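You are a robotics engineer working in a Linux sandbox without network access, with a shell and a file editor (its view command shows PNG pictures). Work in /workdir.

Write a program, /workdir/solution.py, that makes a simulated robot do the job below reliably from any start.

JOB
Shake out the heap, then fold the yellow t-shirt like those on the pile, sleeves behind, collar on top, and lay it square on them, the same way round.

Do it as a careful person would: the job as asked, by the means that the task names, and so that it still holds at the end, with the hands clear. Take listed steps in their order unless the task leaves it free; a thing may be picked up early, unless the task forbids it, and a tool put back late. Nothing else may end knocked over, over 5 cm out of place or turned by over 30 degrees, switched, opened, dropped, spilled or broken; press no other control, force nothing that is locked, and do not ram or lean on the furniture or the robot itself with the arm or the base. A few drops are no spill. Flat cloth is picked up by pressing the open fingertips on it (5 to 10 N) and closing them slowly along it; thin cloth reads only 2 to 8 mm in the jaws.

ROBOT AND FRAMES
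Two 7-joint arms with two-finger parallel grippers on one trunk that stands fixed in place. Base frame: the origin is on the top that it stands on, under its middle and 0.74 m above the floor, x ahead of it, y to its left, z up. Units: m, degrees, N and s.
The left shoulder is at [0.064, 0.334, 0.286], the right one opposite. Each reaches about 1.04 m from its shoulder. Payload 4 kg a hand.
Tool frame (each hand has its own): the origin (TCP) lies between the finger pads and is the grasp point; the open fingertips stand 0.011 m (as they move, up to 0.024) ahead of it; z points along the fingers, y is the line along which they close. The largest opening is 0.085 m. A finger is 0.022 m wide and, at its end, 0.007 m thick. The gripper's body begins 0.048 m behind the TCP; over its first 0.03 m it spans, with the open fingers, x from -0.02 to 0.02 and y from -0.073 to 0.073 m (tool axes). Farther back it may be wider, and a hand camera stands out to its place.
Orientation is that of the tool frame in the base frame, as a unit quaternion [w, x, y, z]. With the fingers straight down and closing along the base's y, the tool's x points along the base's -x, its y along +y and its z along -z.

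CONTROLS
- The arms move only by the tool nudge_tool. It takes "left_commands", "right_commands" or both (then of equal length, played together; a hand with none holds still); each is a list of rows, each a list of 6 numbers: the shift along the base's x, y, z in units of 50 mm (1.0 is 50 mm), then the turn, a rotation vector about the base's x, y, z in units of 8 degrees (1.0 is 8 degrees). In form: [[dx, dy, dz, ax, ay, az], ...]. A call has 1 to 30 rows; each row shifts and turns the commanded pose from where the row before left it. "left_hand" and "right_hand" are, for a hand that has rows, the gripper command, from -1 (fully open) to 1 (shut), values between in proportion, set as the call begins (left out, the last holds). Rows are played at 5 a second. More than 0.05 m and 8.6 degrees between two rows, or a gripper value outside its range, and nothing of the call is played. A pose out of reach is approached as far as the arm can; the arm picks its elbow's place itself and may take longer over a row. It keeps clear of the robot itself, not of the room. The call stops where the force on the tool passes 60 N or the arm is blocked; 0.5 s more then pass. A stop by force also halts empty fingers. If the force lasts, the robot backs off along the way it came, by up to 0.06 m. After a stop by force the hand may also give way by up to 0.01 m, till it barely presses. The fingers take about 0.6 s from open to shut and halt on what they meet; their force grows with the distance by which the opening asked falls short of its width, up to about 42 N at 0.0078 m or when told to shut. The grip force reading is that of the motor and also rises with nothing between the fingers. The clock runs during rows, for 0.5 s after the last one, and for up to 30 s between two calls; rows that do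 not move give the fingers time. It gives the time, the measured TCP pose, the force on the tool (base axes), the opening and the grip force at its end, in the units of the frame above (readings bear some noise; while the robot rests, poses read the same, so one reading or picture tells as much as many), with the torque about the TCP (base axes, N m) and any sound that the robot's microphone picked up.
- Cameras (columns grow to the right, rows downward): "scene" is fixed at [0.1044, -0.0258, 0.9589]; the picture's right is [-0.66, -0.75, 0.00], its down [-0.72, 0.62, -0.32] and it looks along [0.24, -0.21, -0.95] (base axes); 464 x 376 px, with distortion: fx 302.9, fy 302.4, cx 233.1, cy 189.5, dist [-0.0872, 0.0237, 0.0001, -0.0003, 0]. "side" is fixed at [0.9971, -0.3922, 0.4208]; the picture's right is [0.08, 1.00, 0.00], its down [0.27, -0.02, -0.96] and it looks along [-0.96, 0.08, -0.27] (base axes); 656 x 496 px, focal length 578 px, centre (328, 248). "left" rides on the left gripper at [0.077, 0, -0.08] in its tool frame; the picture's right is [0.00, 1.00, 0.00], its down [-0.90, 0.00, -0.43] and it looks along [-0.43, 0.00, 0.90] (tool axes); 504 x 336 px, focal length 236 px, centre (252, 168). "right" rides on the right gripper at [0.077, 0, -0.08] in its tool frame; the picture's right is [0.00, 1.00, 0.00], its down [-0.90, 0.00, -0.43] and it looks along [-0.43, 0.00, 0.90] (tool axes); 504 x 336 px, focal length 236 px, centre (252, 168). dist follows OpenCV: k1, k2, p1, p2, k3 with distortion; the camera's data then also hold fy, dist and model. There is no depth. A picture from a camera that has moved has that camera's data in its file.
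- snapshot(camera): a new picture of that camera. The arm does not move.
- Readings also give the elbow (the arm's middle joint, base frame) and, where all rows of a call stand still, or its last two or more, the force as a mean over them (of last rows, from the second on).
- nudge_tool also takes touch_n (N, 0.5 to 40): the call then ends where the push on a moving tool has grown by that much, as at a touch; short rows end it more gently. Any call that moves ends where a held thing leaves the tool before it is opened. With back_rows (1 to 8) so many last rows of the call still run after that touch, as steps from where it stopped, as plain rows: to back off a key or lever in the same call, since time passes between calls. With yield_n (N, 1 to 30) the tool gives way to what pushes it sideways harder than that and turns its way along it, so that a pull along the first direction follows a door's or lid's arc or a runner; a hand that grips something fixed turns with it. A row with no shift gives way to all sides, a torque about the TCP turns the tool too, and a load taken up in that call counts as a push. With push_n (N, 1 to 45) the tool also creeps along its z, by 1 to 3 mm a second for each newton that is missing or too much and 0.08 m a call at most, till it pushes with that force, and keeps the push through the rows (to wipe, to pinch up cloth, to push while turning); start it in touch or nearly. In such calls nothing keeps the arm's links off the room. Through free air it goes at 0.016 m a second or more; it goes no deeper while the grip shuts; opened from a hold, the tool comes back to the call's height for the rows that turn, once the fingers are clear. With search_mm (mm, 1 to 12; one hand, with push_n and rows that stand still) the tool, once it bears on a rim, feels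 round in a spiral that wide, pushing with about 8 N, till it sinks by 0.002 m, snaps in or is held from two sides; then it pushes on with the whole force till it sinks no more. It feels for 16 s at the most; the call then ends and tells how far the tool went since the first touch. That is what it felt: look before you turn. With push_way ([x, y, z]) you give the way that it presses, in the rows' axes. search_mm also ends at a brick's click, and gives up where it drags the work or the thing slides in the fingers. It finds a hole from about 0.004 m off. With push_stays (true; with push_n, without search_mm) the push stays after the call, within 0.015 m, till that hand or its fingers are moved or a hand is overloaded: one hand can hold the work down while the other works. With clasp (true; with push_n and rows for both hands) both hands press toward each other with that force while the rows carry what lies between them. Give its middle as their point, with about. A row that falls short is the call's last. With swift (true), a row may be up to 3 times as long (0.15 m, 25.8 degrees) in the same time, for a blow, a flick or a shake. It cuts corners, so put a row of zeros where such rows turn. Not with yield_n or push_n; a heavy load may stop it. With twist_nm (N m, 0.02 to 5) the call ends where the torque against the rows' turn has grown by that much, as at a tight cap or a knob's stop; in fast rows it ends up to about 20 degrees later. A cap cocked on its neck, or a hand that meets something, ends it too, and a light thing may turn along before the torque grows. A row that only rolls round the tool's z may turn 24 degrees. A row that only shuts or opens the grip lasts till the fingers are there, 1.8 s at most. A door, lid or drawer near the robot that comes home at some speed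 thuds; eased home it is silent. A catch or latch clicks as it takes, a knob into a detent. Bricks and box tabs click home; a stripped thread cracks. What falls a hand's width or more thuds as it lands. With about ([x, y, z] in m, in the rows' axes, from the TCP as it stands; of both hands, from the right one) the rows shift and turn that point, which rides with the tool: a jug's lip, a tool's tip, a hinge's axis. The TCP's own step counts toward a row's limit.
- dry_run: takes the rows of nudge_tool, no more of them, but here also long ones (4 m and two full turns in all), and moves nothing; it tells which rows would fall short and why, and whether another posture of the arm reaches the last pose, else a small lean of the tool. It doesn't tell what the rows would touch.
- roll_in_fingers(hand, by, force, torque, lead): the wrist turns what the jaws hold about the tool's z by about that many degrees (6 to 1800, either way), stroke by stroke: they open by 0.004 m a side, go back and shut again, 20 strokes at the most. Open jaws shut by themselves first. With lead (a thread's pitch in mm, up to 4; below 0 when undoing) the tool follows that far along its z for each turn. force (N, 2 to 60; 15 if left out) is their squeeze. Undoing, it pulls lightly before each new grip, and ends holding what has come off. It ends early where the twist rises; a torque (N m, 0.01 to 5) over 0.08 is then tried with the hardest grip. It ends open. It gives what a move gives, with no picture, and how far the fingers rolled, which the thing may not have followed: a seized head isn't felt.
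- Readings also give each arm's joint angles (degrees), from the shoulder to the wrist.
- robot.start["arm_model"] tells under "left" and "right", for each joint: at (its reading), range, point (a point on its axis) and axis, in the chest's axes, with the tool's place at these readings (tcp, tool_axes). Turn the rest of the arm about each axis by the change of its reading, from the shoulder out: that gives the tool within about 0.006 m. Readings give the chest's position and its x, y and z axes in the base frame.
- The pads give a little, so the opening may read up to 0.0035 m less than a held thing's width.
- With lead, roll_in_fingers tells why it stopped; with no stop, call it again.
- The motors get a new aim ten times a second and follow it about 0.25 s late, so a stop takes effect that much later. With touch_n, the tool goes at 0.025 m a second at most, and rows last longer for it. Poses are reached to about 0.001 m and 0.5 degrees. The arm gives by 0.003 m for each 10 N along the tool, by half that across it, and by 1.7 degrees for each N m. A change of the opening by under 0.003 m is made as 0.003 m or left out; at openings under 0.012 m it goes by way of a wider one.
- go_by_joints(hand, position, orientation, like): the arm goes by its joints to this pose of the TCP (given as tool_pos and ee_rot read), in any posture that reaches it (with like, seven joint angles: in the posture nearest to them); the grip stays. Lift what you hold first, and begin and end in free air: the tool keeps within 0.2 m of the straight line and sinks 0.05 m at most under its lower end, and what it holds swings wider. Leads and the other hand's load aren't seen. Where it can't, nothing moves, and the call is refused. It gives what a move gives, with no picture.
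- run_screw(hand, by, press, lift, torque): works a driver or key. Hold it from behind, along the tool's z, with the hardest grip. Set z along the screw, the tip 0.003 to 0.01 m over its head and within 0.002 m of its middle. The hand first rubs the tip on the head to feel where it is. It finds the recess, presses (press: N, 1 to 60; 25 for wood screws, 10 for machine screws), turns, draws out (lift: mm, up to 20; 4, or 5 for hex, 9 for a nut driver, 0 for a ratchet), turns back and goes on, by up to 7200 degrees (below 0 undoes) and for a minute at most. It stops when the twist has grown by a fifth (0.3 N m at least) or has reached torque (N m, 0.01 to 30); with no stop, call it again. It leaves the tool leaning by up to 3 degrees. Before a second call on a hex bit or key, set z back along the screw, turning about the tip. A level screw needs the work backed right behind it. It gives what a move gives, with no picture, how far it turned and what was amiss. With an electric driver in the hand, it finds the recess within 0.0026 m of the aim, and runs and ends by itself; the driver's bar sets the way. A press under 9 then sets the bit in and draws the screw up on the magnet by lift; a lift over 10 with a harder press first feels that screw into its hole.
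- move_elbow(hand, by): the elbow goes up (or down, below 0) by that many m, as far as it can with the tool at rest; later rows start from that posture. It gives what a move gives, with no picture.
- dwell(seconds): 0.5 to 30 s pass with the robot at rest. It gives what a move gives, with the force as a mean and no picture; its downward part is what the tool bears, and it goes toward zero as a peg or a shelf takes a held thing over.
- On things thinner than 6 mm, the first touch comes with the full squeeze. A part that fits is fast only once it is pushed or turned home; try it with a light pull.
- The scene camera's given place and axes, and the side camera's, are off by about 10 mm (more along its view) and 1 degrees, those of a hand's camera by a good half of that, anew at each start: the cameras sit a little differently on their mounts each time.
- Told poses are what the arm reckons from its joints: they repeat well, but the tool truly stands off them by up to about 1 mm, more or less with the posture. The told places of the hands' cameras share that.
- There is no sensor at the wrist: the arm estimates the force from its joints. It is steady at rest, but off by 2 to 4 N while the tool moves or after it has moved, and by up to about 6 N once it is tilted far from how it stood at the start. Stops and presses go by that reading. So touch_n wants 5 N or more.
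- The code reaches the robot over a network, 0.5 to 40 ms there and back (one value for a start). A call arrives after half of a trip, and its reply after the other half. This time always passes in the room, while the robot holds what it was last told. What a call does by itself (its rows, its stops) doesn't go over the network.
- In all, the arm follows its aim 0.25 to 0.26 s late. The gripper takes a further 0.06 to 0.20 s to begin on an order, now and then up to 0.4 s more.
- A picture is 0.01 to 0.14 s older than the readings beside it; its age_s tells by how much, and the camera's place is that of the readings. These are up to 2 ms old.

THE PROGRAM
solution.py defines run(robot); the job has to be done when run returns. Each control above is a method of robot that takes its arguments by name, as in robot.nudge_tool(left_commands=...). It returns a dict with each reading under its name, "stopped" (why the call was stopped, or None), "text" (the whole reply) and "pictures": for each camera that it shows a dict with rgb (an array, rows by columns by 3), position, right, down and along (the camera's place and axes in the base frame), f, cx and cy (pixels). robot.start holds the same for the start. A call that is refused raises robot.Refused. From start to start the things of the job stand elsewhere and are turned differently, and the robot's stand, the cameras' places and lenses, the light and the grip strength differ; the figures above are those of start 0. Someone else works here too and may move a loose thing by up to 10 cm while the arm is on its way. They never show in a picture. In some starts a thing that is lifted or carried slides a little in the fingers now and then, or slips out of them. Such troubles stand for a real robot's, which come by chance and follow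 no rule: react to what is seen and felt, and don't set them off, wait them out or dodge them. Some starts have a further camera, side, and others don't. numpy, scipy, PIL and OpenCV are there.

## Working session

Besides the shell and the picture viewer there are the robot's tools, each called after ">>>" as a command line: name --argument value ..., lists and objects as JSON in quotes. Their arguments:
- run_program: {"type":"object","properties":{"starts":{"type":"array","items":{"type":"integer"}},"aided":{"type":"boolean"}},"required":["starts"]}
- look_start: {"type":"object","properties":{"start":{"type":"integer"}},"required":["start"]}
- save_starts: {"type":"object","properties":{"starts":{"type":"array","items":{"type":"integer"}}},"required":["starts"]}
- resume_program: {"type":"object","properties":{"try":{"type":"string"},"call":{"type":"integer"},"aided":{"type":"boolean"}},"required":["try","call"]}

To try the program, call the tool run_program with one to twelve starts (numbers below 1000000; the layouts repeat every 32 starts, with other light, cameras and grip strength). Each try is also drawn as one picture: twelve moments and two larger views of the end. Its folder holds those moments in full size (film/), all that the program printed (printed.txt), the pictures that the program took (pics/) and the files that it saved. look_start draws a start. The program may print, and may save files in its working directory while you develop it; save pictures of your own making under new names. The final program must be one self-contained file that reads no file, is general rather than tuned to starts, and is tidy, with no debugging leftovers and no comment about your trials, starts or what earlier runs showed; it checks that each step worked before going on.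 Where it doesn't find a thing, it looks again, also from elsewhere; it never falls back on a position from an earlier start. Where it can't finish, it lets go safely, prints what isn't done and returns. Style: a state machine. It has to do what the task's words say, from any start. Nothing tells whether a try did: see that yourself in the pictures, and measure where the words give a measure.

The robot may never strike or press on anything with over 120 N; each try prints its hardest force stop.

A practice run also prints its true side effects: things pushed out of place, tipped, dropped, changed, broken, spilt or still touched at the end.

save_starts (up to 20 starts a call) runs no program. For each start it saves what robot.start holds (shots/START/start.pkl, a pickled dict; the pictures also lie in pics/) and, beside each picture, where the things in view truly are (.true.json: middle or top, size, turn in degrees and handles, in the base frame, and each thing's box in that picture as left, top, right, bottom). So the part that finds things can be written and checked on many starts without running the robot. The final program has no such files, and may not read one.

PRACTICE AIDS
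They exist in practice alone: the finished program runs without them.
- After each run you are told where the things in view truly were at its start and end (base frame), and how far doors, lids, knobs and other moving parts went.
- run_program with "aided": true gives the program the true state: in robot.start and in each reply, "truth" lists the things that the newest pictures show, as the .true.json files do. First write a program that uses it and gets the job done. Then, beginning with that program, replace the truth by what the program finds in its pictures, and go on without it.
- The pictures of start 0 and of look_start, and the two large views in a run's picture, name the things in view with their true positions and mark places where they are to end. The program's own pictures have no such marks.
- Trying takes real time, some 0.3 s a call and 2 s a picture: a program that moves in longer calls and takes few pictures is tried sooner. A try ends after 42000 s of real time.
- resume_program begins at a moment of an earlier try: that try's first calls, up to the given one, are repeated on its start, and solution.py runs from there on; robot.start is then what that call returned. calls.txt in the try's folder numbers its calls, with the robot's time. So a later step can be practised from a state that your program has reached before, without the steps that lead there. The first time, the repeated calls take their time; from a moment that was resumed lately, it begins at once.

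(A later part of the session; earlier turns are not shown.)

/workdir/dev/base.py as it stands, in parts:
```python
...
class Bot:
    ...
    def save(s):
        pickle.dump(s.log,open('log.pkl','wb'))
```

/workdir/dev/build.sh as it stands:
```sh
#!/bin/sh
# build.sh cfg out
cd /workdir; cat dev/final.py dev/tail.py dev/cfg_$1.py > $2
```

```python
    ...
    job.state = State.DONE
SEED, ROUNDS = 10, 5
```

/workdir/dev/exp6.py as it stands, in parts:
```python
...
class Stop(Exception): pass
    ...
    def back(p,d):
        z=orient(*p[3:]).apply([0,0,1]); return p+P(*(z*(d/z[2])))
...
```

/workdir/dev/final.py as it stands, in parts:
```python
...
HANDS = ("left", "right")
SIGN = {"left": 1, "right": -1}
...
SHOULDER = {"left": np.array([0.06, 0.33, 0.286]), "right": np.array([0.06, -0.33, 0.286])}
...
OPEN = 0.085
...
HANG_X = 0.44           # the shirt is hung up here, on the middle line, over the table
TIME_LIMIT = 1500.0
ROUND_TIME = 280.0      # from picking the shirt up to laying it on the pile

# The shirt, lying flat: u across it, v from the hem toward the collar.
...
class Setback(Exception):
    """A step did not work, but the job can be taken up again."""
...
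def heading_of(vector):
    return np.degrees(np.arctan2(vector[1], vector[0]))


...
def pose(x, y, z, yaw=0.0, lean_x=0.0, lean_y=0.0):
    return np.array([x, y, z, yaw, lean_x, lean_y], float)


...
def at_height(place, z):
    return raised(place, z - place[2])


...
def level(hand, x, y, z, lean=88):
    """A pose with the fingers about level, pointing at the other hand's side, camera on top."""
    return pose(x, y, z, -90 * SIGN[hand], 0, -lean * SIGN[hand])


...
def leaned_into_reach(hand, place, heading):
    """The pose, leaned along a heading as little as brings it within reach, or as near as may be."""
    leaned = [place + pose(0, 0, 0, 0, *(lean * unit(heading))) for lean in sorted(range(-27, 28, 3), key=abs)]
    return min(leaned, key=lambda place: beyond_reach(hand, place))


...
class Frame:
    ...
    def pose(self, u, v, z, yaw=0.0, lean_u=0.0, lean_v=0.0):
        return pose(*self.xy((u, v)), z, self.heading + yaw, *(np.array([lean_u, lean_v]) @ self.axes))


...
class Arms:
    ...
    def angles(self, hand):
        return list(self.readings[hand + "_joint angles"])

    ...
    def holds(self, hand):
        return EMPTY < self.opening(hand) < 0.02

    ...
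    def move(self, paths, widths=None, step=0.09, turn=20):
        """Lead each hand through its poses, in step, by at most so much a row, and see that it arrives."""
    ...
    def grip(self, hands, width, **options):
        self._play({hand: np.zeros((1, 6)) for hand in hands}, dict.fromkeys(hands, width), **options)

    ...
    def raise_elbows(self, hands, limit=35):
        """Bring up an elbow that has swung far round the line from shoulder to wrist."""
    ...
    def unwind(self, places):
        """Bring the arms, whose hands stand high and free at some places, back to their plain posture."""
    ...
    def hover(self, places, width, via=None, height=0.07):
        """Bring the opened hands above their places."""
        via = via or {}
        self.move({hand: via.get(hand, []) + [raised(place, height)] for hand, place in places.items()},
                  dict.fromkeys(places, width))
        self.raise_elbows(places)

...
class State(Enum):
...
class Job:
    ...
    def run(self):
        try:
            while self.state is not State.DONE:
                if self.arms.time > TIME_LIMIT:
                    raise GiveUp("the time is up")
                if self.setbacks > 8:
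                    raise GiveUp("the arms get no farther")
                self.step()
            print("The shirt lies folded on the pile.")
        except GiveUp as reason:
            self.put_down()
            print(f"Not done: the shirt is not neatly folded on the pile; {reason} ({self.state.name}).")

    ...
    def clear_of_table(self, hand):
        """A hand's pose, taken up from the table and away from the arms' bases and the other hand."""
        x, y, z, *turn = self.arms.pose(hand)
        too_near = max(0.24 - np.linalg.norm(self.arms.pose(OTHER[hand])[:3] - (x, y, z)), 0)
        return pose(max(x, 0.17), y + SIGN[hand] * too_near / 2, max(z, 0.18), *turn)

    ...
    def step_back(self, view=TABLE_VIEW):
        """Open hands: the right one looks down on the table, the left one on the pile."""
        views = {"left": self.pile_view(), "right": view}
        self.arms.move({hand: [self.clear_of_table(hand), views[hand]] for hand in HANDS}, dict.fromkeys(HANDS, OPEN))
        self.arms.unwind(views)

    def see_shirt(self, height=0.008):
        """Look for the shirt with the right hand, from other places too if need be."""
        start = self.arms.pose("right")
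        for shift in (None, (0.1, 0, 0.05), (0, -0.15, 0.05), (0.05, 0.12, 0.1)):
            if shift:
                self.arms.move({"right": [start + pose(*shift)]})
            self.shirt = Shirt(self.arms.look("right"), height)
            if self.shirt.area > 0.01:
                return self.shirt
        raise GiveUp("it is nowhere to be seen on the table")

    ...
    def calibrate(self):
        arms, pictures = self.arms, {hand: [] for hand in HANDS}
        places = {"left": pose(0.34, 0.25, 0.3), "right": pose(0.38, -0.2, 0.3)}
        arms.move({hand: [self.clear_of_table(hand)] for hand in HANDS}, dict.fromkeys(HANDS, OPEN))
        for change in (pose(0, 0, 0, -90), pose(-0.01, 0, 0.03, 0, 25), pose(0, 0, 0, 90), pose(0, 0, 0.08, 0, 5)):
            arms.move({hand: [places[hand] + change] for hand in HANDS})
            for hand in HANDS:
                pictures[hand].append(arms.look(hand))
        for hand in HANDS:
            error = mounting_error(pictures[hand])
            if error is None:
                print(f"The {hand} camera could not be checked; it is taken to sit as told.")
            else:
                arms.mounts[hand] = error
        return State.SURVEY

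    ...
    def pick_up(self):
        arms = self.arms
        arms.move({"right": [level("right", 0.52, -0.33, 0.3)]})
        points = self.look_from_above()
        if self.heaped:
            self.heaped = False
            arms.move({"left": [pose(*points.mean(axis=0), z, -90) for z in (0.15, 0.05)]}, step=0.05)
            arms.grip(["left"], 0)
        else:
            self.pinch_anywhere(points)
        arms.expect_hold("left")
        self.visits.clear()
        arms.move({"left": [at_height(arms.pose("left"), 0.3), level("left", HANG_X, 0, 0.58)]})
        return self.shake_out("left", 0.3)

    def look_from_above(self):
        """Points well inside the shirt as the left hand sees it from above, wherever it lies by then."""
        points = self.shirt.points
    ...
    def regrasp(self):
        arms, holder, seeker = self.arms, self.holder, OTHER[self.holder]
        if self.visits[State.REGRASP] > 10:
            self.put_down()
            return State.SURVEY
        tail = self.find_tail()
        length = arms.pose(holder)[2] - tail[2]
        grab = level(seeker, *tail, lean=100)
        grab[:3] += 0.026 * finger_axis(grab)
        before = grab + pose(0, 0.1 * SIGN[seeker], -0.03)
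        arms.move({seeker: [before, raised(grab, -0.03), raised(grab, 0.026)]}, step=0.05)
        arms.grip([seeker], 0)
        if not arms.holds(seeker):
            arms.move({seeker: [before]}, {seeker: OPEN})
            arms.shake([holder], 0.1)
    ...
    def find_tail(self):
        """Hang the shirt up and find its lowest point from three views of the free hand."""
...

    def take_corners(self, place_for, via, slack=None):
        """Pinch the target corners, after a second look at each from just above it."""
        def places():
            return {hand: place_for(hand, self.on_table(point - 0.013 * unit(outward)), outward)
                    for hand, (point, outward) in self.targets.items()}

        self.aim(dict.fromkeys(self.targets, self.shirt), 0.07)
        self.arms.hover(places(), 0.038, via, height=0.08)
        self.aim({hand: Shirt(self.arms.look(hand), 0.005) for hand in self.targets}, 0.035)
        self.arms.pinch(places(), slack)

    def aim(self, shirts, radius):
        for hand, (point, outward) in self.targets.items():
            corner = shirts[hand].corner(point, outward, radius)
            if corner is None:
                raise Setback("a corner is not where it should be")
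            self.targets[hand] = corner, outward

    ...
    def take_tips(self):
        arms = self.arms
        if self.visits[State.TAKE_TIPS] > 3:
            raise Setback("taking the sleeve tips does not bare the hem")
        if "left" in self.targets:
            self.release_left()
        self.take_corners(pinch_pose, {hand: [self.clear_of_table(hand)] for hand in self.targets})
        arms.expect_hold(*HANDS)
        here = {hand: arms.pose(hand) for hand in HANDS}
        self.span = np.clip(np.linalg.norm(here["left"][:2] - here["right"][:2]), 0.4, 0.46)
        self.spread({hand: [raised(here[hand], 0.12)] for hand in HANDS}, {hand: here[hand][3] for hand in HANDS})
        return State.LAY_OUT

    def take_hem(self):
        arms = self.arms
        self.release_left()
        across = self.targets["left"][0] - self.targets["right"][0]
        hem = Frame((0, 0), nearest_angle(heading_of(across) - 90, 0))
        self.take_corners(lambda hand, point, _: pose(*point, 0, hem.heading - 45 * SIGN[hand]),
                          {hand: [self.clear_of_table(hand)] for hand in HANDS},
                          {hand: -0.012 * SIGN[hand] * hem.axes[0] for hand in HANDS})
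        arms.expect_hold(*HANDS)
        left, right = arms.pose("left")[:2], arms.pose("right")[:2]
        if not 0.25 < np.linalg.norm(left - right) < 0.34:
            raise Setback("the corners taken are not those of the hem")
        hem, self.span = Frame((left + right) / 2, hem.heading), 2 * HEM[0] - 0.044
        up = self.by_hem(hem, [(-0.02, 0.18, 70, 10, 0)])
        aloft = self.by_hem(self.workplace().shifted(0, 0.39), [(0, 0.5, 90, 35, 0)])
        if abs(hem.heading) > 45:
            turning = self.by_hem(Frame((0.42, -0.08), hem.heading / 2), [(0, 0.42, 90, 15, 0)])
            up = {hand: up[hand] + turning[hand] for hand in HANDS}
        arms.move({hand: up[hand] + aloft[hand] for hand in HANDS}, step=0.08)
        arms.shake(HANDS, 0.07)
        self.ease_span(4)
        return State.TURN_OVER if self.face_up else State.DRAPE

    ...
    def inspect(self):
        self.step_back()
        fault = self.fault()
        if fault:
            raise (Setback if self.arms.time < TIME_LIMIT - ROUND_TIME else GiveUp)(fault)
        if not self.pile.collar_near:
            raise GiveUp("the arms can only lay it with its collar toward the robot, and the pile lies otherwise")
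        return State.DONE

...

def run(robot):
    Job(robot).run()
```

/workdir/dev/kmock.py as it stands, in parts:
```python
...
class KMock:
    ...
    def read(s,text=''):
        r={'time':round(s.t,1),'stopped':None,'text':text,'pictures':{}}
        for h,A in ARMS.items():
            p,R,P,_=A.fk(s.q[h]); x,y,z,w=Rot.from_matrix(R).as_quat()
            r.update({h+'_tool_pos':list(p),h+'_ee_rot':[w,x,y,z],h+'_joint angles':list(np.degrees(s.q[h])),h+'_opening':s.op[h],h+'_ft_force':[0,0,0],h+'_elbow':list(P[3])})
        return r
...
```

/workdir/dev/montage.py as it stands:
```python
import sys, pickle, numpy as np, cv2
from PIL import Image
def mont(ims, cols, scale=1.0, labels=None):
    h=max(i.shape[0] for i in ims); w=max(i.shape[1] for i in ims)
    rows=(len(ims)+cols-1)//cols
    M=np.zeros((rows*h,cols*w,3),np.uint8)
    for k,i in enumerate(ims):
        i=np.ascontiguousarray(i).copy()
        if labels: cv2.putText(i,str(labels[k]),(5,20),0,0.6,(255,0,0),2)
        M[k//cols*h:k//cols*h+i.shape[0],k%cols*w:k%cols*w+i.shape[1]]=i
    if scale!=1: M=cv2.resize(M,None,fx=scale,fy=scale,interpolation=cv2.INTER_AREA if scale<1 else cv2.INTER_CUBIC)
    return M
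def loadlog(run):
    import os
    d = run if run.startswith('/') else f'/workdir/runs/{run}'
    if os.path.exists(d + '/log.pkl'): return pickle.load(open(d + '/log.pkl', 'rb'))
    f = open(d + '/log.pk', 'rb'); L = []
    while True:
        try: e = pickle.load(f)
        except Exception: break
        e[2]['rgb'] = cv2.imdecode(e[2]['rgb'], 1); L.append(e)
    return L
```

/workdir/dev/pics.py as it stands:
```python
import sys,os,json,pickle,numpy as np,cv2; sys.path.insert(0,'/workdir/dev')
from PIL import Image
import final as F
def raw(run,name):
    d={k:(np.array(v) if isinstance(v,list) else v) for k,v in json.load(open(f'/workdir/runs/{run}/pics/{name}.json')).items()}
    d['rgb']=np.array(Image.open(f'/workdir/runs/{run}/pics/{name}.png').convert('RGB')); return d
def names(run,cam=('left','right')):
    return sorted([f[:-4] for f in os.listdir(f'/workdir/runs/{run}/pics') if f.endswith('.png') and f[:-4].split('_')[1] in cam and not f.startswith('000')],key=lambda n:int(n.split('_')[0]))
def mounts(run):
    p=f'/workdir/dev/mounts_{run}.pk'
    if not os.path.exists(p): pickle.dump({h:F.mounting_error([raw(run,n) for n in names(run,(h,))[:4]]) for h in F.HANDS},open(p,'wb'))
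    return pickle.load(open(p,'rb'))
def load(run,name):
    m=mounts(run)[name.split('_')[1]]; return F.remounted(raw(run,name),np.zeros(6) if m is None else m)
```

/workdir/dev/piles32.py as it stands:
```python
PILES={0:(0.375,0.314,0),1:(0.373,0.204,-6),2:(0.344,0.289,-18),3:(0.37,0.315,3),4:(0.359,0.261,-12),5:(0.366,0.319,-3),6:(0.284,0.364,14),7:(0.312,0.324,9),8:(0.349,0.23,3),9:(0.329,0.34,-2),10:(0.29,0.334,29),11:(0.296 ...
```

>>> run_program --starts '[1,5,4]' --aided true

```text
start 1: the program ran to its end; ended at 1039 s after 516 calls; force stops 0; side effects: none; picture: runs/034_start1/film.png
truly, at the start (base frame, m): yellow t-shirt middle [0.325, -0.164, 0.037], its own corners (two of the hem, then the upper outer ends) [[0.337, -0.232, 0.002], [0.307, -0.187, 0.002], [0.315, -0.054, 0.001], [0.388, -0.178, 0.005]], the middle of its top edge [0.332, -0.13, 0.058], 16% lying open; blue plug middle [0.345, -0.614, 0.006], turned 90.0 degrees; red plug middle [0.307, -0.626, 0.006], turned 90.0 degrees; yellow plug middle [0.269, -0.614, 0.006], turned 90.0 degrees; brown plug middle [0.231, -0.626, 0.006], turned 90.0 degrees; green plug middle [0.193, -0.602, 0.006], turned 90.0 degrees; folded blue t-shirt middle [0.373, 0.204, 0.031], turned 84.0 degrees
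truly, at the end (base frame, m): yellow t-shirt middle [0.288, 0.743, 0.04], its own corners (two of the hem, then the upper outer ends) [[0.339, 0.816, 0.002], [0.257, 0.791, 0.002], [0.253, 0.682, 0.001], [0.252, 0.752, 0.01]], the middle of its top edge [0.236, 0.721, 0.063], 14% lying open; folded blue t-shirt middle [0.373, 0.204, 0.031], turned 84.0 degrees; folded green t-shirt middle [0.364, 0.206, 0.01], turned 82.0 degrees
0 [0.35 0.22] SUY 20,-7 PIP -4,-4 REP -20,4 REP 24,16 LAT 8,-10 TAS 26,7 LAT 20,-12 TAM 48,2 DRE 21,-6
LAY_OUT: the laid shirt shows no known outline.
LAY_OUT: the laid shirt shows no known outline.
LAY_OUT: the laid shirt shows no known outline.
1 [0.35 0.22] SUY 21,-6 PIP 6,8 REP -14,16 REP -25,-50 LAT -19,-46 RER -35,-45 REP -55,-36 REP -62,-65 REP -3,-18 LAT -6,-28 RER -57,-48 REP -67,-80 REP -18,-40 LAT -16,-42 RER -46,-26 REP -58,-53 REP 8,-6 LAT 3,-18 TAS 21,0 LAT 15,-19 TAM 39,-11 DRE 22,-6
REGRASP: a move was stopped (stopped in row 4 (left hand): the arm was blocked (upper arm on something outside); the commanded pose is now the measured one).
TAKE_TIPS: a hand did not get where it was sent.
TAKE_HEM: a hand did not get where it was sent.
LAY_OUT: the laid shirt shows no known outline.
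2 [0.35 0.22] SUY 22,-6 PIP 138,53 REP 123,43 REP 116,65 RER 137,164 REP 107,101 REP 146,124 LAT 155,129 TAS 175,91 RER 113,115 REP 108,84 REP 102,89 REP 159,120 LAT 161,113 TAS 152,89 LAT 162,110 TAM 175,96 RER 121,93 REP 102,97 REP 142,115 LAT 154,128 RER 121,97 REP 103,102 REP 15,-11 SUY 15,-11
REGRASP: a move was stopped (stopped in row 4 (left hand): the arm was blocked (upper arm on something outside); the commanded pose is now the measured one).
TAKE_TIPS: a hand did not get where it was sent.
TAKE_TIPS: a hand did not get where it was sent.
REGRASP: a move was stopped (stopped in row 4 (left hand): the arm was blocked (upper arm on something outside); the commanded pose is now the measured one).
3 [0.35 0.22] SUY 15,-11 PIP 139,51 REP 124,41 REP 118,60 RER 132,155 REP 107,86 REP 102,90 REP 141,114 LAT 153,127 TAS 175,94 RER 122,96 REP 102,100 REP 107,90 REP 144,118 LAT 154,128 TAS 176,94 RER 118,126 REP 107,90 REP 102,95 REP 17,-10 SUY 17,-10 PIP 138,52 REP 124,42 REP 117,63 RER 134,159
4 [0.35 0.22] SUY 18,-9 PIP 2,4 REP -18,12 REP -43,-31 REP 20,12 LAT 14,0 TAS 23,3 LAT 17,-15 TAM 69,30 DRE 26,-2
The shirt lies folded on the pile.

start 5: the program ran to its end; ended at 1461 s after 728 calls; force stops 0; side effects: none; picture: runs/034_start5/film.png
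truly, at the start (base frame, m): yellow t-shirt middle [0.305, -0.14, 0.037], its own corners (two of the hem, then the upper outer ends) [[0.293, -0.072, 0.002], [0.323, -0.117, 0.002], [0.315, -0.25, 0.001], [0.242, -0.126, 0.005]], the middle of its top edge [0.298, -0.174, 0.058], 16% lying open; blue plug middle [0.345, -0.614, 0.006], turned 90.0 degrees; red plug middle [0.307, -0.626, 0.006], turned 90.0 degrees; yellow plug middle [0.269, -0.614, 0.006], turned 90.0 degrees; brown plug middle [0.231, -0.626, 0.006], turned 90.0 degrees; green plug middle [0.193, -0.602, 0.006], turned 90.0 degrees
truly, at the end (base frame, m): yellow t-shirt middle [0.302, 0.723, 0.038], its own corners (two of the hem, then the upper outer ends) [[0.244, 0.731, 0.002], [0.307, 0.699, 0.011], [0.293, 0.777, 0.001], [0.258, 0.727, 0.001]], the middle of its top edge [0.363, 0.762, 0.02], 15% lying open; folded green t-shirt middle [0.357, 0.318, 0.01], turned 84.0 degrees; folded blue t-shirt middle [0.366, 0.319, 0.031], turned 87.0 degrees
t shows no known outline.
TAKE_TIPS: a hand did not get where it was sent.
TAKE_HEM: a hand did not get where it was sent.
TAKE_TIPS: a hand did not get where it was sent.
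0 [0.33 0.34] SUY 16,12 PIP 127,112 REP 110,115 REP 142,117 LAT 154,129 RER 122,99 REP 103,103 REP 143,118 LAT 155,129 TAS 175,91 RER 122,98 REP 103,102 REP 106,91 REP 143,117 LAT 155,129 TAS 154,112 LAT 162,114 TAM 175,94 RER 112,109 REP 108,80 REP 142,111 LAT 155,125 TAS 175,91 RER 118,128 REP 107,87
TAKE_HEM: a hand did not get where it was sent.
LAY_OUT: the laid shirt shows no known outline.
LAY_OUT: the laid shirt shows no known outline.
TAKE_TIPS: a hand did not get where it was sent.
While letting go: a hand did not get where it was sent.
1 [0.33 0.34] SUY 27,18 PIP 122,84 REP 103,86 REP 140,111 LAT 153,126 TAS 153,109 LAT 162,114 TAM 175,90 RER 122,91 REP 102,94 REP 142,115 LAT 154,128 RER 121,97 REP 103,101 REP 108,87 REP 142,114 LAT 153,127 RER 129,150 REP 108,105 REP 147,123 LAT 155,130 TAS 175,93 RER 118,128 REP 106,89 REP 175,93
TAKE_TIPS: a hand did not get where it was sent.
LAY_OUT: the laid shirt shows no known outline.
TAKE_TIPS: a hand did not get where it was sent.
TAKE_TIPS: a hand did not get where it was sent.
While letting go: a hand did not get where it was sent.
2 [0.33 0.34] SUY 27,19 PIP 123,84 REP 106,84 REP 140,110 LAT 153,126 TAS 175,93 RER 122,98 REP 103,102 REP 142,118 LAT 155,129 RER 122,99 REP 103,103 REP 147,122 LAT 156,130 TAS 175,94 RER 121,97 REP 103,101 REP 107,90 REP 146,120 LAT 158,129 TAS 175,95 RER 112,108 REP 108,79 REP 175,96 SUY 6,4
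TAKE_TIPS: a hand did not get where it was sent.
TAKE_TIPS: a hand did not get where it was sent.
DRAPE: a hand did not get where it was sent.
3 [0.33 0.34] SUY 6,4 PIP 129,117 REP 112,122 REP 147,126 LAT 155,130 TAS 175,93 RER 122,95 REP 102,99 REP 143,116 LAT 155,128 TAS 175,95 RER 121,95 REP 102,99 REP 107,89 REP 143,117 LAT 154,129 TAS 160,114 LAT 165,113 TAM 171,86 DRE 151,73 RER 133,157 REP 108,106 REP 146,124 LAT 155,130 TAS 156,114
LAY_OUT: the laid shirt shows no known outline.
DRAPE: a hand did not get where it was sent.
LAY_OUT: the laid shirt shows no known outline.
4 [0.33 0.34] SUY -15,-12 PIP 123,82 REP 104,83 REP 109,78 REP 139,108 LAT 152,125 RER 122,97 REP 102,101 REP 144,121 LAT 155,130 TAS 157,114 LAT 164,114 TAM 172,83 DRE 158,65 RER 122,97 REP 103,101 REP 143,118 LAT 154,129 RER 122,99 REP 103,103 REP 107,93 REP 143,119 LAT 155,130 TAS 156,114 LAT 163,114
The shirt lies folded on the pile.

start 4: the program ran to its end; ended at 1510 s after 739 calls; force stops 0; side effects: none; picture: runs/034_start4/film.png
truly, at the start (base frame, m): yellow t-shirt middle [0.305, -0.14, 0.037], its own corners (two of the hem, then the upper outer ends) [[0.293, -0.072, 0.002], [0.323, -0.117, 0.002], [0.315, -0.25, 0.001], [0.242, -0.126, 0.005]], the middle of its top edge [0.298, -0.174, 0.058], 16% lying open; blue plug middle [0.345, -0.614, 0.006], turned 90.0 degrees; red plug middle [0.307, -0.626, 0.006], turned 90.0 degrees; yellow plug middle [0.269, -0.614, 0.006], turned 90.0 degrees; brown plug middle [0.231, -0.626, 0.006], turned 90.0 degrees; green plug middle [0.193, -0.602, 0.006], turned 90.0 degrees
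truly, at the end (base frame, m): yellow t-shirt middle [0.319, 0.713, 0.035], its own corners (two of the hem, then the upper outer ends) [[0.249, 0.777, 0.004], [0.301, 0.686, 0.005], [0.327, 0.786, 0.001], [0.281, 0.726, 0.003]], the middle of its top edge [0.372, 0.747, 0.035], 15% lying open
LAY_OUT: the laid shirt shows no known outline.
TAKE_HEM: a hand did not get where it was sent.
TAKE_TIPS: a hand did not get where it was sent.
TAKE_TIPS: a hand did not get where it was sent.
0 [0.33 0.28] SUY 29,8 PIP 122,86 REP 104,87 REP 108,82 REP 139,110 LAT 153,126 RER 123,100 REP 104,104 REP 145,121 LAT 155,130 TAS 155,114 LAT 162,115 TAM 175,93 RER 122,97 REP 102,101 REP 142,116 LAT 155,129 TAS 175,94 RER 122,95 REP 102,98 REP 143,117 LAT 154,129 TAS 175,92 RER 122,98 REP 103,102
LAY_OUT: the laid shirt shows no known outline.
LAY_OUT: the laid shirt shows no known outline.
LAY_OUT: the laid shirt shows no known outline.
1 [0.33 0.28] SUY 3,-11 PIP -3,-3 REP -20,8 REP -43,-32 REP 27,10 LAT 19,-8 RER 3,5 REP -27,3 REP -45,-34 REP 28,8 LAT 20,-10 RER -26,8 REP -37,-22 REP -42,-18 REP 22,2 LAT 15,-15 RER -11,-13 REP -32,-3 REP 38,15 SUY 38,15 PIP 131,64 REP 114,59 REP 138,79 LAT 144,104 TAS 152,84
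TAKE_HEM: a hand did not get where it was sent.
TAKE_HEM: a hand did not get where it was sent.
LAY_OUT: the laid shirt shows no known outline.
While letting go: a hand did not get where it was sent.
2 [0.33 0.28] SUY 33,11 PIP 122,87 REP 104,87 REP 108,83 REP 158,118 LAT 161,114 TAS 153,91 LAT 163,111 TAM 175,89 RER 112,109 REP 108,80 REP 103,84 REP 142,111 LAT 155,125 TAS 158,110 LAT 165,113 TAM 175,93 RER 121,91 REP 102,95 REP 141,115 LAT 154,128 RER 122,98 REP 104,102 REP 107,92 REP 175,96
TAKE_HEM: a hand did not get where it was sent.
LAY_OUT: the laid shirt shows no known outline.
TAKE_TIPS: a hand did not get where it was sent.
TAKE_HEM: a hand did not get where it was sent.
3 [0.33 0.28] SUY 37,14 PIP 122,91 REP 105,93 REP 141,114 LAT 154,127 TAS 160,114 LAT 165,115 TAM 175,93 RER 121,90 REP 102,93 REP 142,115 LAT 154,128 RER 122,97 REP 102,101 REP 144,117 LAT 155,128 TAS 175,91 RER 122,96 REP 102,99 REP 145,117 LAT 157,128 TAS 156,112 LAT 163,114 TAM 175,93 RER 122,94
TAKE_HEM: a hand did not get where it was sent.
TAKE_TIPS: a hand did not get where it was sent.
TAKE_TIPS: a hand did not get where it was sent.
LAY_OUT: the laid shirt shows no known outline.
4 [0.33 0.28] SUY 30,10 PIP 127,113 REP 109,117 REP 109,107 REP 160,126 LAT 160,116 TAS 151,92 LAT 161,112 TAM 175,93 RER 115,119 REP 107,86 REP 143,115 LAT 154,127 TAS 176,94 RER 118,129 REP 106,94 REP 102,98 REP 158,120 LAT 160,114 TAS 175,91 RER 122,97 REP 102,101 REP 142,115 LAT 154,128 RER 122,97
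The shirt lies folded on the pile.
```

```bash
cd /workdir/dev; python3 - <<'EOF'
s=open('final.py').read()
def rep(a,b):
    global s
    assert s.count(a)==1,(s.count(a),a)
    s=s.replace(a,b)
rep('''TIME_LIMIT = 1500.0
ROUND_TIME = 280.0      # from picking the shirt up to laying it on the pile
''','''TIME_LIMIT = 1800.0     # after this the job is not taken up again
''')
rep('''                if self.arms.time > TIME_LIMIT:
''','''                if self.arms.time > TIME_LIMIT and self.state in (State.RECOVER, State.SURVEY):
''')
rep('''            raise (Setback if self.arms.time < TIME_LIMIT - ROUND_TIME else GiveUp)(fault)
''','''            raise Setback(fault)
''')
rep('''    def see_shirt(self, height=0.008):
''','''    def straighten(self, hand):
        """A free arm whose shoulder has swung half round would soon meet its limit: bring it back."""
        if abs(self.arms.angles(hand)[0]) > 95:
            place = pose(0.46, 0.37 * SIGN[hand], 0.4, -90 * SIGN[hand])
            self.arms.raise_elbows([hand])
            self.arms.move({hand: [self.clear_of_table(hand), place]}, {hand: OPEN})
            self.arms.unwind({hand: place})

    def see_shirt(self, height=0.008):
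''')
rep('''        tail = self.find_tail()
''','''        self.straighten(seeker)
        tail = self.find_tail()
''')
rep('''        self.aim(dict.fromkeys(self.targets, self.shirt), 0.07)
        self.arms.hover(places(), 0.038, via, height=0.08)
''','''        self.aim(dict.fromkeys(self.targets, self.shirt), 0.07)
        for hand in self.targets:
            self.straighten(hand)
        self.arms.hover(places(), 0.038, {hand: [self.clear_of_table(hand)] for hand in self.targets}, height=0.08)
''')
rep("def take_corners(self, place_for, via, slack=None):","def take_corners(self, place_for, slack=None):")
rep("self.take_corners(pinch_pose, {hand: [self.clear_of_table(hand)] for hand in self.targets})","self.take_corners(pinch_pose)")
rep('''                          {hand: [self.clear_of_table(hand)] for hand in HANDS},
                          {hand: -0.012''','''                          {hand: -0.012''')
rep('''        arms.move({"left": [at_height(arms.pose("left"), 0.3), level("left", HANG_X, 0, 0.58)]})
''','''        lifted = at_height(arms.pose("left"), 0.3)
        lifted = leaned_into_reach("left", lifted, heading_of(lifted[:2] - SHOULDER["left"][:2]))
        arms.move({"left": [lifted, level("left", HANG_X, 0, 0.58)]})
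''')
a=s.index('''        arms = self.arms
        try:
            holding = [hand for hand in HANDS if arms.holds(hand)]''')
b=s.index("def run(robot)")
s=s[:a]+'''        arms = self.arms
        holding = [hand for hand in HANDS if arms.holds(hand)]
        if holding:
            sides = {hand: 0.12 if len(holding) == 2 else 0 if hand in holding else 0.3 for hand in HANDS}
            with suppress(Setback):
                arms.move({hand: [self.clear_of_table(hand)] + [pose(0.38, -0.13 + sides[hand] * SIGN[hand], z)
                                                                for z in (0.4, 0.1 if hand in holding else 0.3)]
                           for hand in HANDS})
        for hand in HANDS:
            with suppress(Setback):
                arms.grip([hand], OPEN)
        with suppress(Setback):
            self.step_back()


'''+s[b:]
open('final.py','w').write(s)
EOF
sed -i 's/SEED, ROUNDS = 10, 5/SEED, ROUNDS = 10, 4/' cfg_ghost.py; sh build.sh ghost solution.py; python3 -m py_compile ../solution.py && echo ok
```

```text
ok
```

>>> run_program --starts '[1,5,4,6,7]' --aided true

```text
start 1: the program ran to its end; ended at 593 s after 275 calls; force stops 0; side effects: none; picture: runs/035_start1/film.png
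truly, at the start (base frame, m): yellow t-shirt middle [0.325, -0.164, 0.037], its own corners (two of the hem, then the upper outer ends) [[0.337, -0.232, 0.002], [0.307, -0.187, 0.002], [0.315, -0.054, 0.001], [0.388, -0.178, 0.005]], the middle of its top edge [0.332, -0.13, 0.058], 16% lying open; blue plug middle [0.345, -0.614, 0.006], turned 90.0 degrees; red plug middle [0.307, -0.626, 0.006], turned 90.0 degrees; yellow plug middle [0.269, -0.614, 0.006], turned 90.0 degrees; brown plug middle [0.231, -0.626, 0.006], turned 90.0 degrees; green plug middle [0.193, -0.602, 0.006], turned 90.0 degrees; folded blue t-shirt middle [0.373, 0.204, 0.031], turned 84.0 degrees
truly, at the end (base frame, m): yellow t-shirt middle [0.306, 0.738, 0.04], its own corners (two of the hem, then the upper outer ends) [[0.353, 0.815, 0.002], [0.27, 0.816, 0.023], [0.254, 0.673, 0.001], [0.25, 0.759, 0.011]], the middle of its top edge [0.275, 0.688, 0.069], 14% lying open; folded blue t-shirt middle [0.373, 0.204, 0.031], turned 84.0 degrees; folded green t-shirt middle [0.364, 0.206, 0.01], turned 82.0 degrees
0 [0.35 0.22] SUY 24,-4 PIP -2,-1 REP -19,7 REP 25,17 LAT 8,-10 TAS 27,7 LAT 22,-9 TAM 52,7 DRE 10,-16
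LAY_OUT: the laid shirt shows no known outline.
LAY_OUT: the laid shirt shows no known outline.
LAY_OUT: the laid shirt shows no known outline.
1 [0.35 0.22] SUY 10,-16 PIP -1,-1 REP -18,11 REP -4,-20 LAT -7,-29 RER -32,-41 REP -52,-31 REP -58,-54 REP 7,-5 LAT 1,-18 RER -46,-26 REP -62,-61 REP 2,-11 LAT -2,-22 RER -51,-36 REP -62,-63 REP 2,-14 LAT -1,-24 TAS 16,-7 LAT 10,-25 TAM 34,-18 DRE 19,-8
2 [0.35 0.22] SUY 19,-8 PIP 138,53 REP 124,42 REP -8,-25 LAT -10,-33 TAS -2,-36 LAT -2,-46 TAM 28,-27 DRE 17,-10
3 [0.35 0.22] SUY 17,-10 PIP 139,51 REP 125,41 REP -5,-24 LAT -7,-33 TAS -3,-36 LAT -3,-46 TAM 30,-24 DRE 20,-7
The shirt lies folded on the pile.

start 5: the program ran to its end; ended at 709 s after 328 calls; force stops 0; side effects: none; picture: runs/035_start5/film.png
truly, at the start (base frame, m): yellow t-shirt middle [0.305, -0.14, 0.037], its own corners (two of the hem, then the upper outer ends) [[0.293, -0.072, 0.002], [0.323, -0.117, 0.002], [0.315, -0.25, 0.001], [0.242, -0.126, 0.005]], the middle of its top edge [0.298, -0.174, 0.058], 16% lying open; blue plug middle [0.345, -0.614, 0.006], turned 90.0 degrees; red plug middle [0.307, -0.626, 0.006], turned 90.0 degrees; yellow plug middle [0.269, -0.614, 0.006], turned 90.0 degrees; brown plug middle [0.231, -0.626, 0.006], turned 90.0 degrees; green plug middle [0.193, -0.602, 0.006], turned 90.0 degrees
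truly, at the end (base frame, m): yellow t-shirt middle [0.303, 0.717, 0.035], its own corners (two of the hem, then the upper outer ends) [[0.235, 0.728, 0.002], [0.309, 0.702, 0.011], [0.287, 0.784, 0.001], [0.26, 0.722, 0.001]], the middle of its top edge [0.354, 0.768, 0.024], 16% lying open; folded blue t-shirt middle [0.366, 0.319, 0.031], turned 87.0 degrees; folded green t-shirt middle [0.357, 0.318, 0.01], turned 84.0 degrees
LAY_OUT: the laid shirt shows no known outline.
0 [0.33 0.34] SUY 24,16 PIP 128,69 REP 112,66 REP -4,-19 LAT -6,-27 RER -40,-53 REP -60,-46 REP -4,-20 LAT -7,-29 TAS 5,-23 LAT 1,-38 TAM 26,-28 TUR -3,-3 TAM 63,18 DRE 10,6
LAY_OUT: the laid shirt shows no known outline.
LAY_OUT: the laid shirt shows no known outline.
LAY_OUT: the laid shirt shows no known outline.
1 [0.33 0.34] SUY 10,6 PIP 126,111 REP 108,115 REP -62,-63 REP 1,-13 LAT -2,-23 RER -37,-49 REP -57,-40 REP -11,-29 LAT -11,-35 RER -50,-75 REP -71,-72 REP -23,-47 LAT -18,-46 RER -36,-46 REP -56,-37 REP -63,-65 REP -5,-21 LAT -7,-29 TAS 0,-31 LAT -2,-44 TAM 28,-27 DRE -7,-6
2 [0.33 0.34] SUY -6,-6 PIP 123,82 REP 106,82 REP 0,-13 LAT -2,-23 TAS 6,-23 LAT 2,-40 TAM 28,-25 DRE -6,-6
3 [0.33 0.34] SUY -6,-6 PIP 16,21 REP -19,10 REP -45,-33 REP 28,9 LAT 22,-7 TAS 22,1 LAT 16,-17 TAM 50,3 DRE -7,-6
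The shirt lies folded on the pile.

start 4: the program ran to its end; ended at 514 s after 233 calls; force stops 0; side effects: none; picture: runs/035_start4/film.png
truly, at the start (base frame, m): yellow t-shirt middle [0.305, -0.14, 0.037], its own corners (two of the hem, then the upper outer ends) [[0.293, -0.072, 0.002], [0.323, -0.117, 0.002], [0.315, -0.25, 0.001], [0.242, -0.126, 0.005]], the middle of its top edge [0.298, -0.174, 0.058], 16% lying open; blue plug middle [0.345, -0.614, 0.006], turned 90.0 degrees; red plug middle [0.307, -0.626, 0.006], turned 90.0 degrees; yellow plug middle [0.269, -0.614, 0.006], turned 90.0 degrees; brown plug middle [0.231, -0.626, 0.006], turned 90.0 degrees; green plug middle [0.193, -0.602, 0.006], turned 90.0 degrees
truly, at the end (base frame, m): yellow t-shirt middle [0.302, 0.715, 0.038], its own corners (two of the hem, then the upper outer ends) [[0.238, 0.772, 0.004], [0.302, 0.695, 0.005], [0.345, 0.773, 0.001], [0.294, 0.732, 0.001]], the middle of its top edge [0.351, 0.752, 0.043], 14% lying open; folded blue t-shirt middle [0.359, 0.261, 0.031], turned 78.0 degrees; folded green t-shirt middle [0.349, 0.264, 0.01], turned 76.0 degrees
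LAY_OUT: the laid shirt shows no known outline.
0 [0.34 0.28] SUY 35,13 PIP 123,85 REP 104,86 REP -59,-56 REP 4,-8 LAT 0,-19 RER -36,-48 REP -56,-39 REP 0,-15 LAT -3,-24 TAS 2,-26 LAT 0,-39 TAM 28,-26 DRE 10,-6
1 [0.34 0.28] SUY 10,-6 PIP 124,80 REP 105,80 REP 4,-11 LAT 0,-22 TAS 16,-7 LAT 11,-24 TAM 47,0 DRE 0,-14
2 [ 0.33 -0.13] SUY 0,-14 PIP -41,-54 REP -57,-48 REP 6,-8 LAT 2,-19 TAS 9,-18 LAT 4,-36 TAM 30,-25 DRE 12,-5
3 [0.34 0.28] SUY 12,-5 PIP 6,8 REP -12,16 REP -36,-21 REP 34,19 LAT 24,-3 TAS 27,5 LAT 22,-13 TAM 65,25 DRE 13,-4
The shirt lies folded on the pile.

start 6: the program ran to its end; ended at 480 s after 220 calls; force stops 0; side effects: none; picture: runs/035_start6/film.png
truly, at the start (base frame, m): yellow t-shirt middle [0.305, -0.14, 0.037], its own corners (two of the hem, then the upper outer ends) [[0.293, -0.072, 0.002], [0.323, -0.117, 0.002], [0.315, -0.25, 0.001], [0.242, -0.126, 0.005]], the middle of its top edge [0.298, -0.174, 0.058], 16% lying open; blue plug middle [0.345, -0.614, 0.006], turned 90.0 degrees; red plug middle [0.307, -0.626, 0.006], turned 90.0 degrees; yellow plug middle [0.269, -0.614, 0.006], turned 90.0 degrees; brown plug middle [0.231, -0.626, 0.006], turned 90.0 degrees; green plug middle [0.193, -0.602, 0.006], turned 90.0 degrees
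truly, at the end (base frame, m): yellow t-shirt middle [0.3, 0.717, 0.032], its own corners (two of the hem, then the upper outer ends) [[0.206, 0.801, 0.009], [0.262, 0.742, 0.005], [0.314, 0.775, 0.002], [0.229, 0.735, 0.004]], the middle of its top edge [0.36, 0.779, 0.039], 17% lying open; folded blue t-shirt middle [0.284, 0.364, 0.031], turned 104.0 degrees; folded green t-shirt middle [0.273, 0.351, 0.01], turned 101.0 degrees
0 [0.26 0.39] SUY 3,9 PIP 130,65 REP 113,60 REP -63,-65 REP 8,-18 LAT 3,-32 TAS 8,-22 LAT 4,-38 TAM 24,-32 DRE -25,-7
1 [0.26 0.39] SUY -25,-8 PIP 122,91 REP 104,93 REP -4,-20 LAT -7,-29 TAS 3,-31 LAT 0,-44 TAM 31,-21 DRE -41,-17
2 [0.26 0.39] SUY -41,-17 PIP 20,26 REP -23,7 REP -42,-28 REP 22,14 LAT 10,-7 TAS 12,-14 LAT 7,-32 TAM 32,-20 DRE -38,-15
3 [ 0.35 -0.16] SUY -38,-15 PIP -48,-67 REP -67,-64 REP -63,-67 REP -5,-22 LAT -7,-30 TAS 4,-24 LAT 0,-39 TAM 23,-32 DRE -25,-7
The shirt lies folded on the pile.

start 7: the program ran to its end; ended at 574 s after 258 calls; force stops 0; side effects: none; picture: runs/035_start7/film.png
truly, at the start (base frame, m): yellow t-shirt middle [0.305, -0.14, 0.037], its own corners (two of the hem, then the upper outer ends) [[0.293, -0.072, 0.002], [0.323, -0.117, 0.002], [0.315, -0.25, 0.001], [0.242, -0.126, 0.005]], the middle of its top edge [0.298, -0.174, 0.058], 16% lying open; blue plug middle [0.345, -0.614, 0.006], turned 90.0 degrees; red plug middle [0.307, -0.626, 0.006], turned 90.0 degrees; yellow plug middle [0.269, -0.614, 0.006], turned 90.0 degrees; brown plug middle [0.231, -0.626, 0.006], turned 90.0 degrees; green plug middle [0.193, -0.602, 0.006], turned 90.0 degrees
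truly, at the end (base frame, m): yellow t-shirt middle [0.292, 0.724, 0.04], its own corners (two of the hem, then the upper outer ends) [[0.262, 0.754, 0.001], [0.319, 0.705, 0.005], [0.303, 0.783, 0.001], [0.269, 0.724, 0.001]], the middle of its top edge [0.369, 0.77, 0.027], 14% lying open; folded blue t-shirt middle [0.312, 0.324, 0.031], turned 99.0 degrees; folded green t-shirt middle [0.3, 0.312, 0.01], turned 96.0 degrees
LAY_OUT: the laid shirt shows no known outline.
0 [0.28 0.35] SUY -10,-6 PIP 132,62 REP 114,55 REP 2,-12 LAT -2,-22 RER -36,-48 REP -56,-39 REP -57,-53 REP 7,-5 LAT 2,-17 TAS 9,-16 LAT 5,-33 TAM 32,-21 DRE -36,-20
1 [0.28 0.35] SUY -36,-20 PIP 9,11 REP -19,11 REP -63,-65 REP 8,-17 LAT 2,-32 TAS 9,-21 LAT 4,-37 TAM 23,-33 DRE -18,-10
2 [0.28 0.35] SUY -18,-10 PIP 132,63 REP 114,56 REP 4,-11 LAT 0,-22 TAS 5,-23 LAT 2,-38 TAM 30,-23 DRE -9,-4
LAY_OUT: the laid shirt shows no known outline.
3 [0.28 0.35] SUY -9,-4 PIP 134,59 REP 118,52 REP 3,-11 LAT -1,-22 RER -36,-48 REP -56,-39 REP -1,-16 LAT -4,-26 TAS 14,-10 LAT 9,-27 TAM 31,-22 DRE -37,-21
The shirt lies folded on the pile.
```

```bash
cd /workdir/dev; cp final.py final_v10a.py; python3 endp.py 029_start128 029_start131 029_start133 029_start138 029_start139 029_start141 029_start142 029_start147 029_start151 029_start155 029_start156 029_start129:603_left
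```

```text
029_start128 422_left near,far,right,left [ 0.007 -0.007 -0.003  0.002] size [0.221 0.229] turn -1.9
029_start131 181_left near,far,right,left [ 0.003 -0.012 -0.015  0.007] size [0.236 0.228] turn 1.4
029_start133 506_left near,far,right,left [ 0.002 -0.004 -0.005  0.003] size [0.222 0.238] turn 0.0
029_start138 195_left near,far,right,left [ 0.006 -0.018 -0.015  0.006] size [0.235 0.221] turn -0.7
029_start139 197_left near,far,right,left [ 0.004 -0.01  -0.013 -0.001] size [0.226 0.231] turn 2.3
029_start141 233_left near,far,right,left [ 0.002 -0.006  0.002  0.003] size [0.217 0.236] turn 0.1
029_start142 209_left near,far,right,left [ 0.003 -0.001 -0.006  0.001] size [0.222 0.24 ] turn -1.1
029_start147 194_left near,far,right,left [ 0.008  0.008 -0.007  0.015] size [0.235 0.243] turn -2.3
029_start151 216_left near,far,right,left [ 0.    -0.008  0.001  0.008] size [0.222 0.236] turn 0.3
029_start155 180_left near,far,right,left [ 0.004 -0.001 -0.005 -0.004] size [0.215 0.237] turn -1.7
029_start156 173_left near,far,right,left [ 0.013  0.013 -0.002  0.005] size [0.222 0.244] turn -1.1
029_start129 603_left near,far,right,left [ 0.004 -0.006 -0.009  0.005] size [0.229 0.235] turn 1.6
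```

View /workdir/view/a.png

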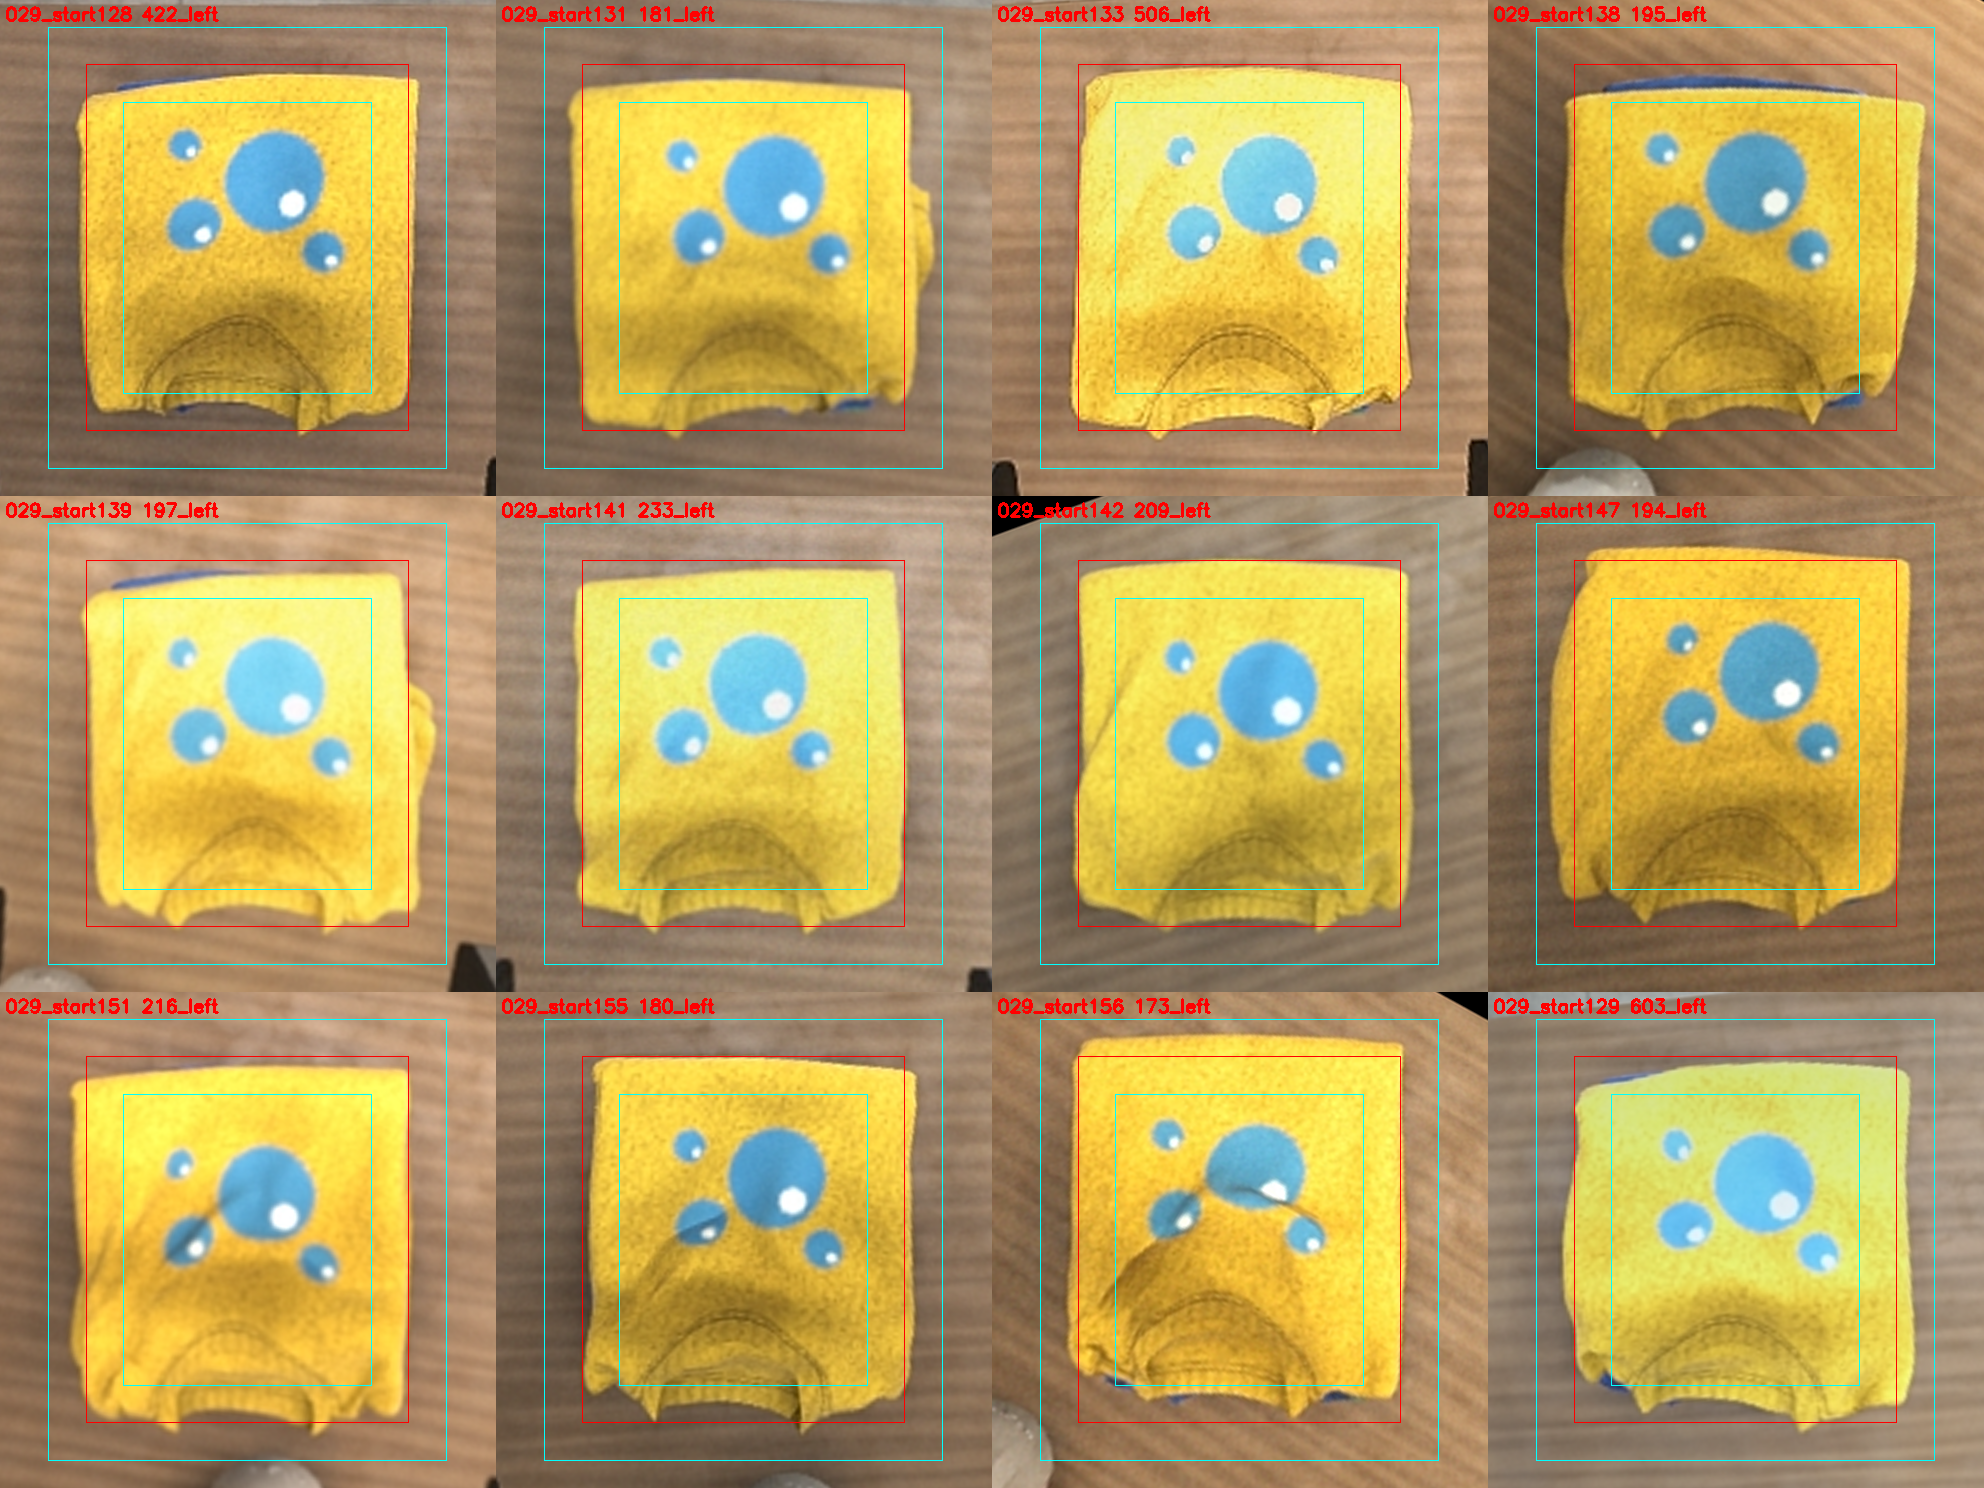

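```bash
cd /workdir/dev; cat > lastr.py <<'EOF'
"""lastr.py k cols runs... : the last k right-hand pictures of each run"""
from pics import *
from montage import mont
ims=[];lab=[]; idx=[int(i) for i in sys.argv[1].split(',')]
for run in sys.argv[3:]:
    N=names(run,('right',))
    for i in idx:
        n=N[-i]; ims.append(raw(run,n)['rgb']); lab.append(f'{run[-3:]} {n}')
Image.fromarray(mont(ims,int(sys.argv[2]),0.95,lab)).save('/workdir/view/a.png')
EOF
python3 lastr.py 4,3,2,1 4 029_start131 029_start139 029_start141 029_start138 029_start156
```

```text
(no output)
```

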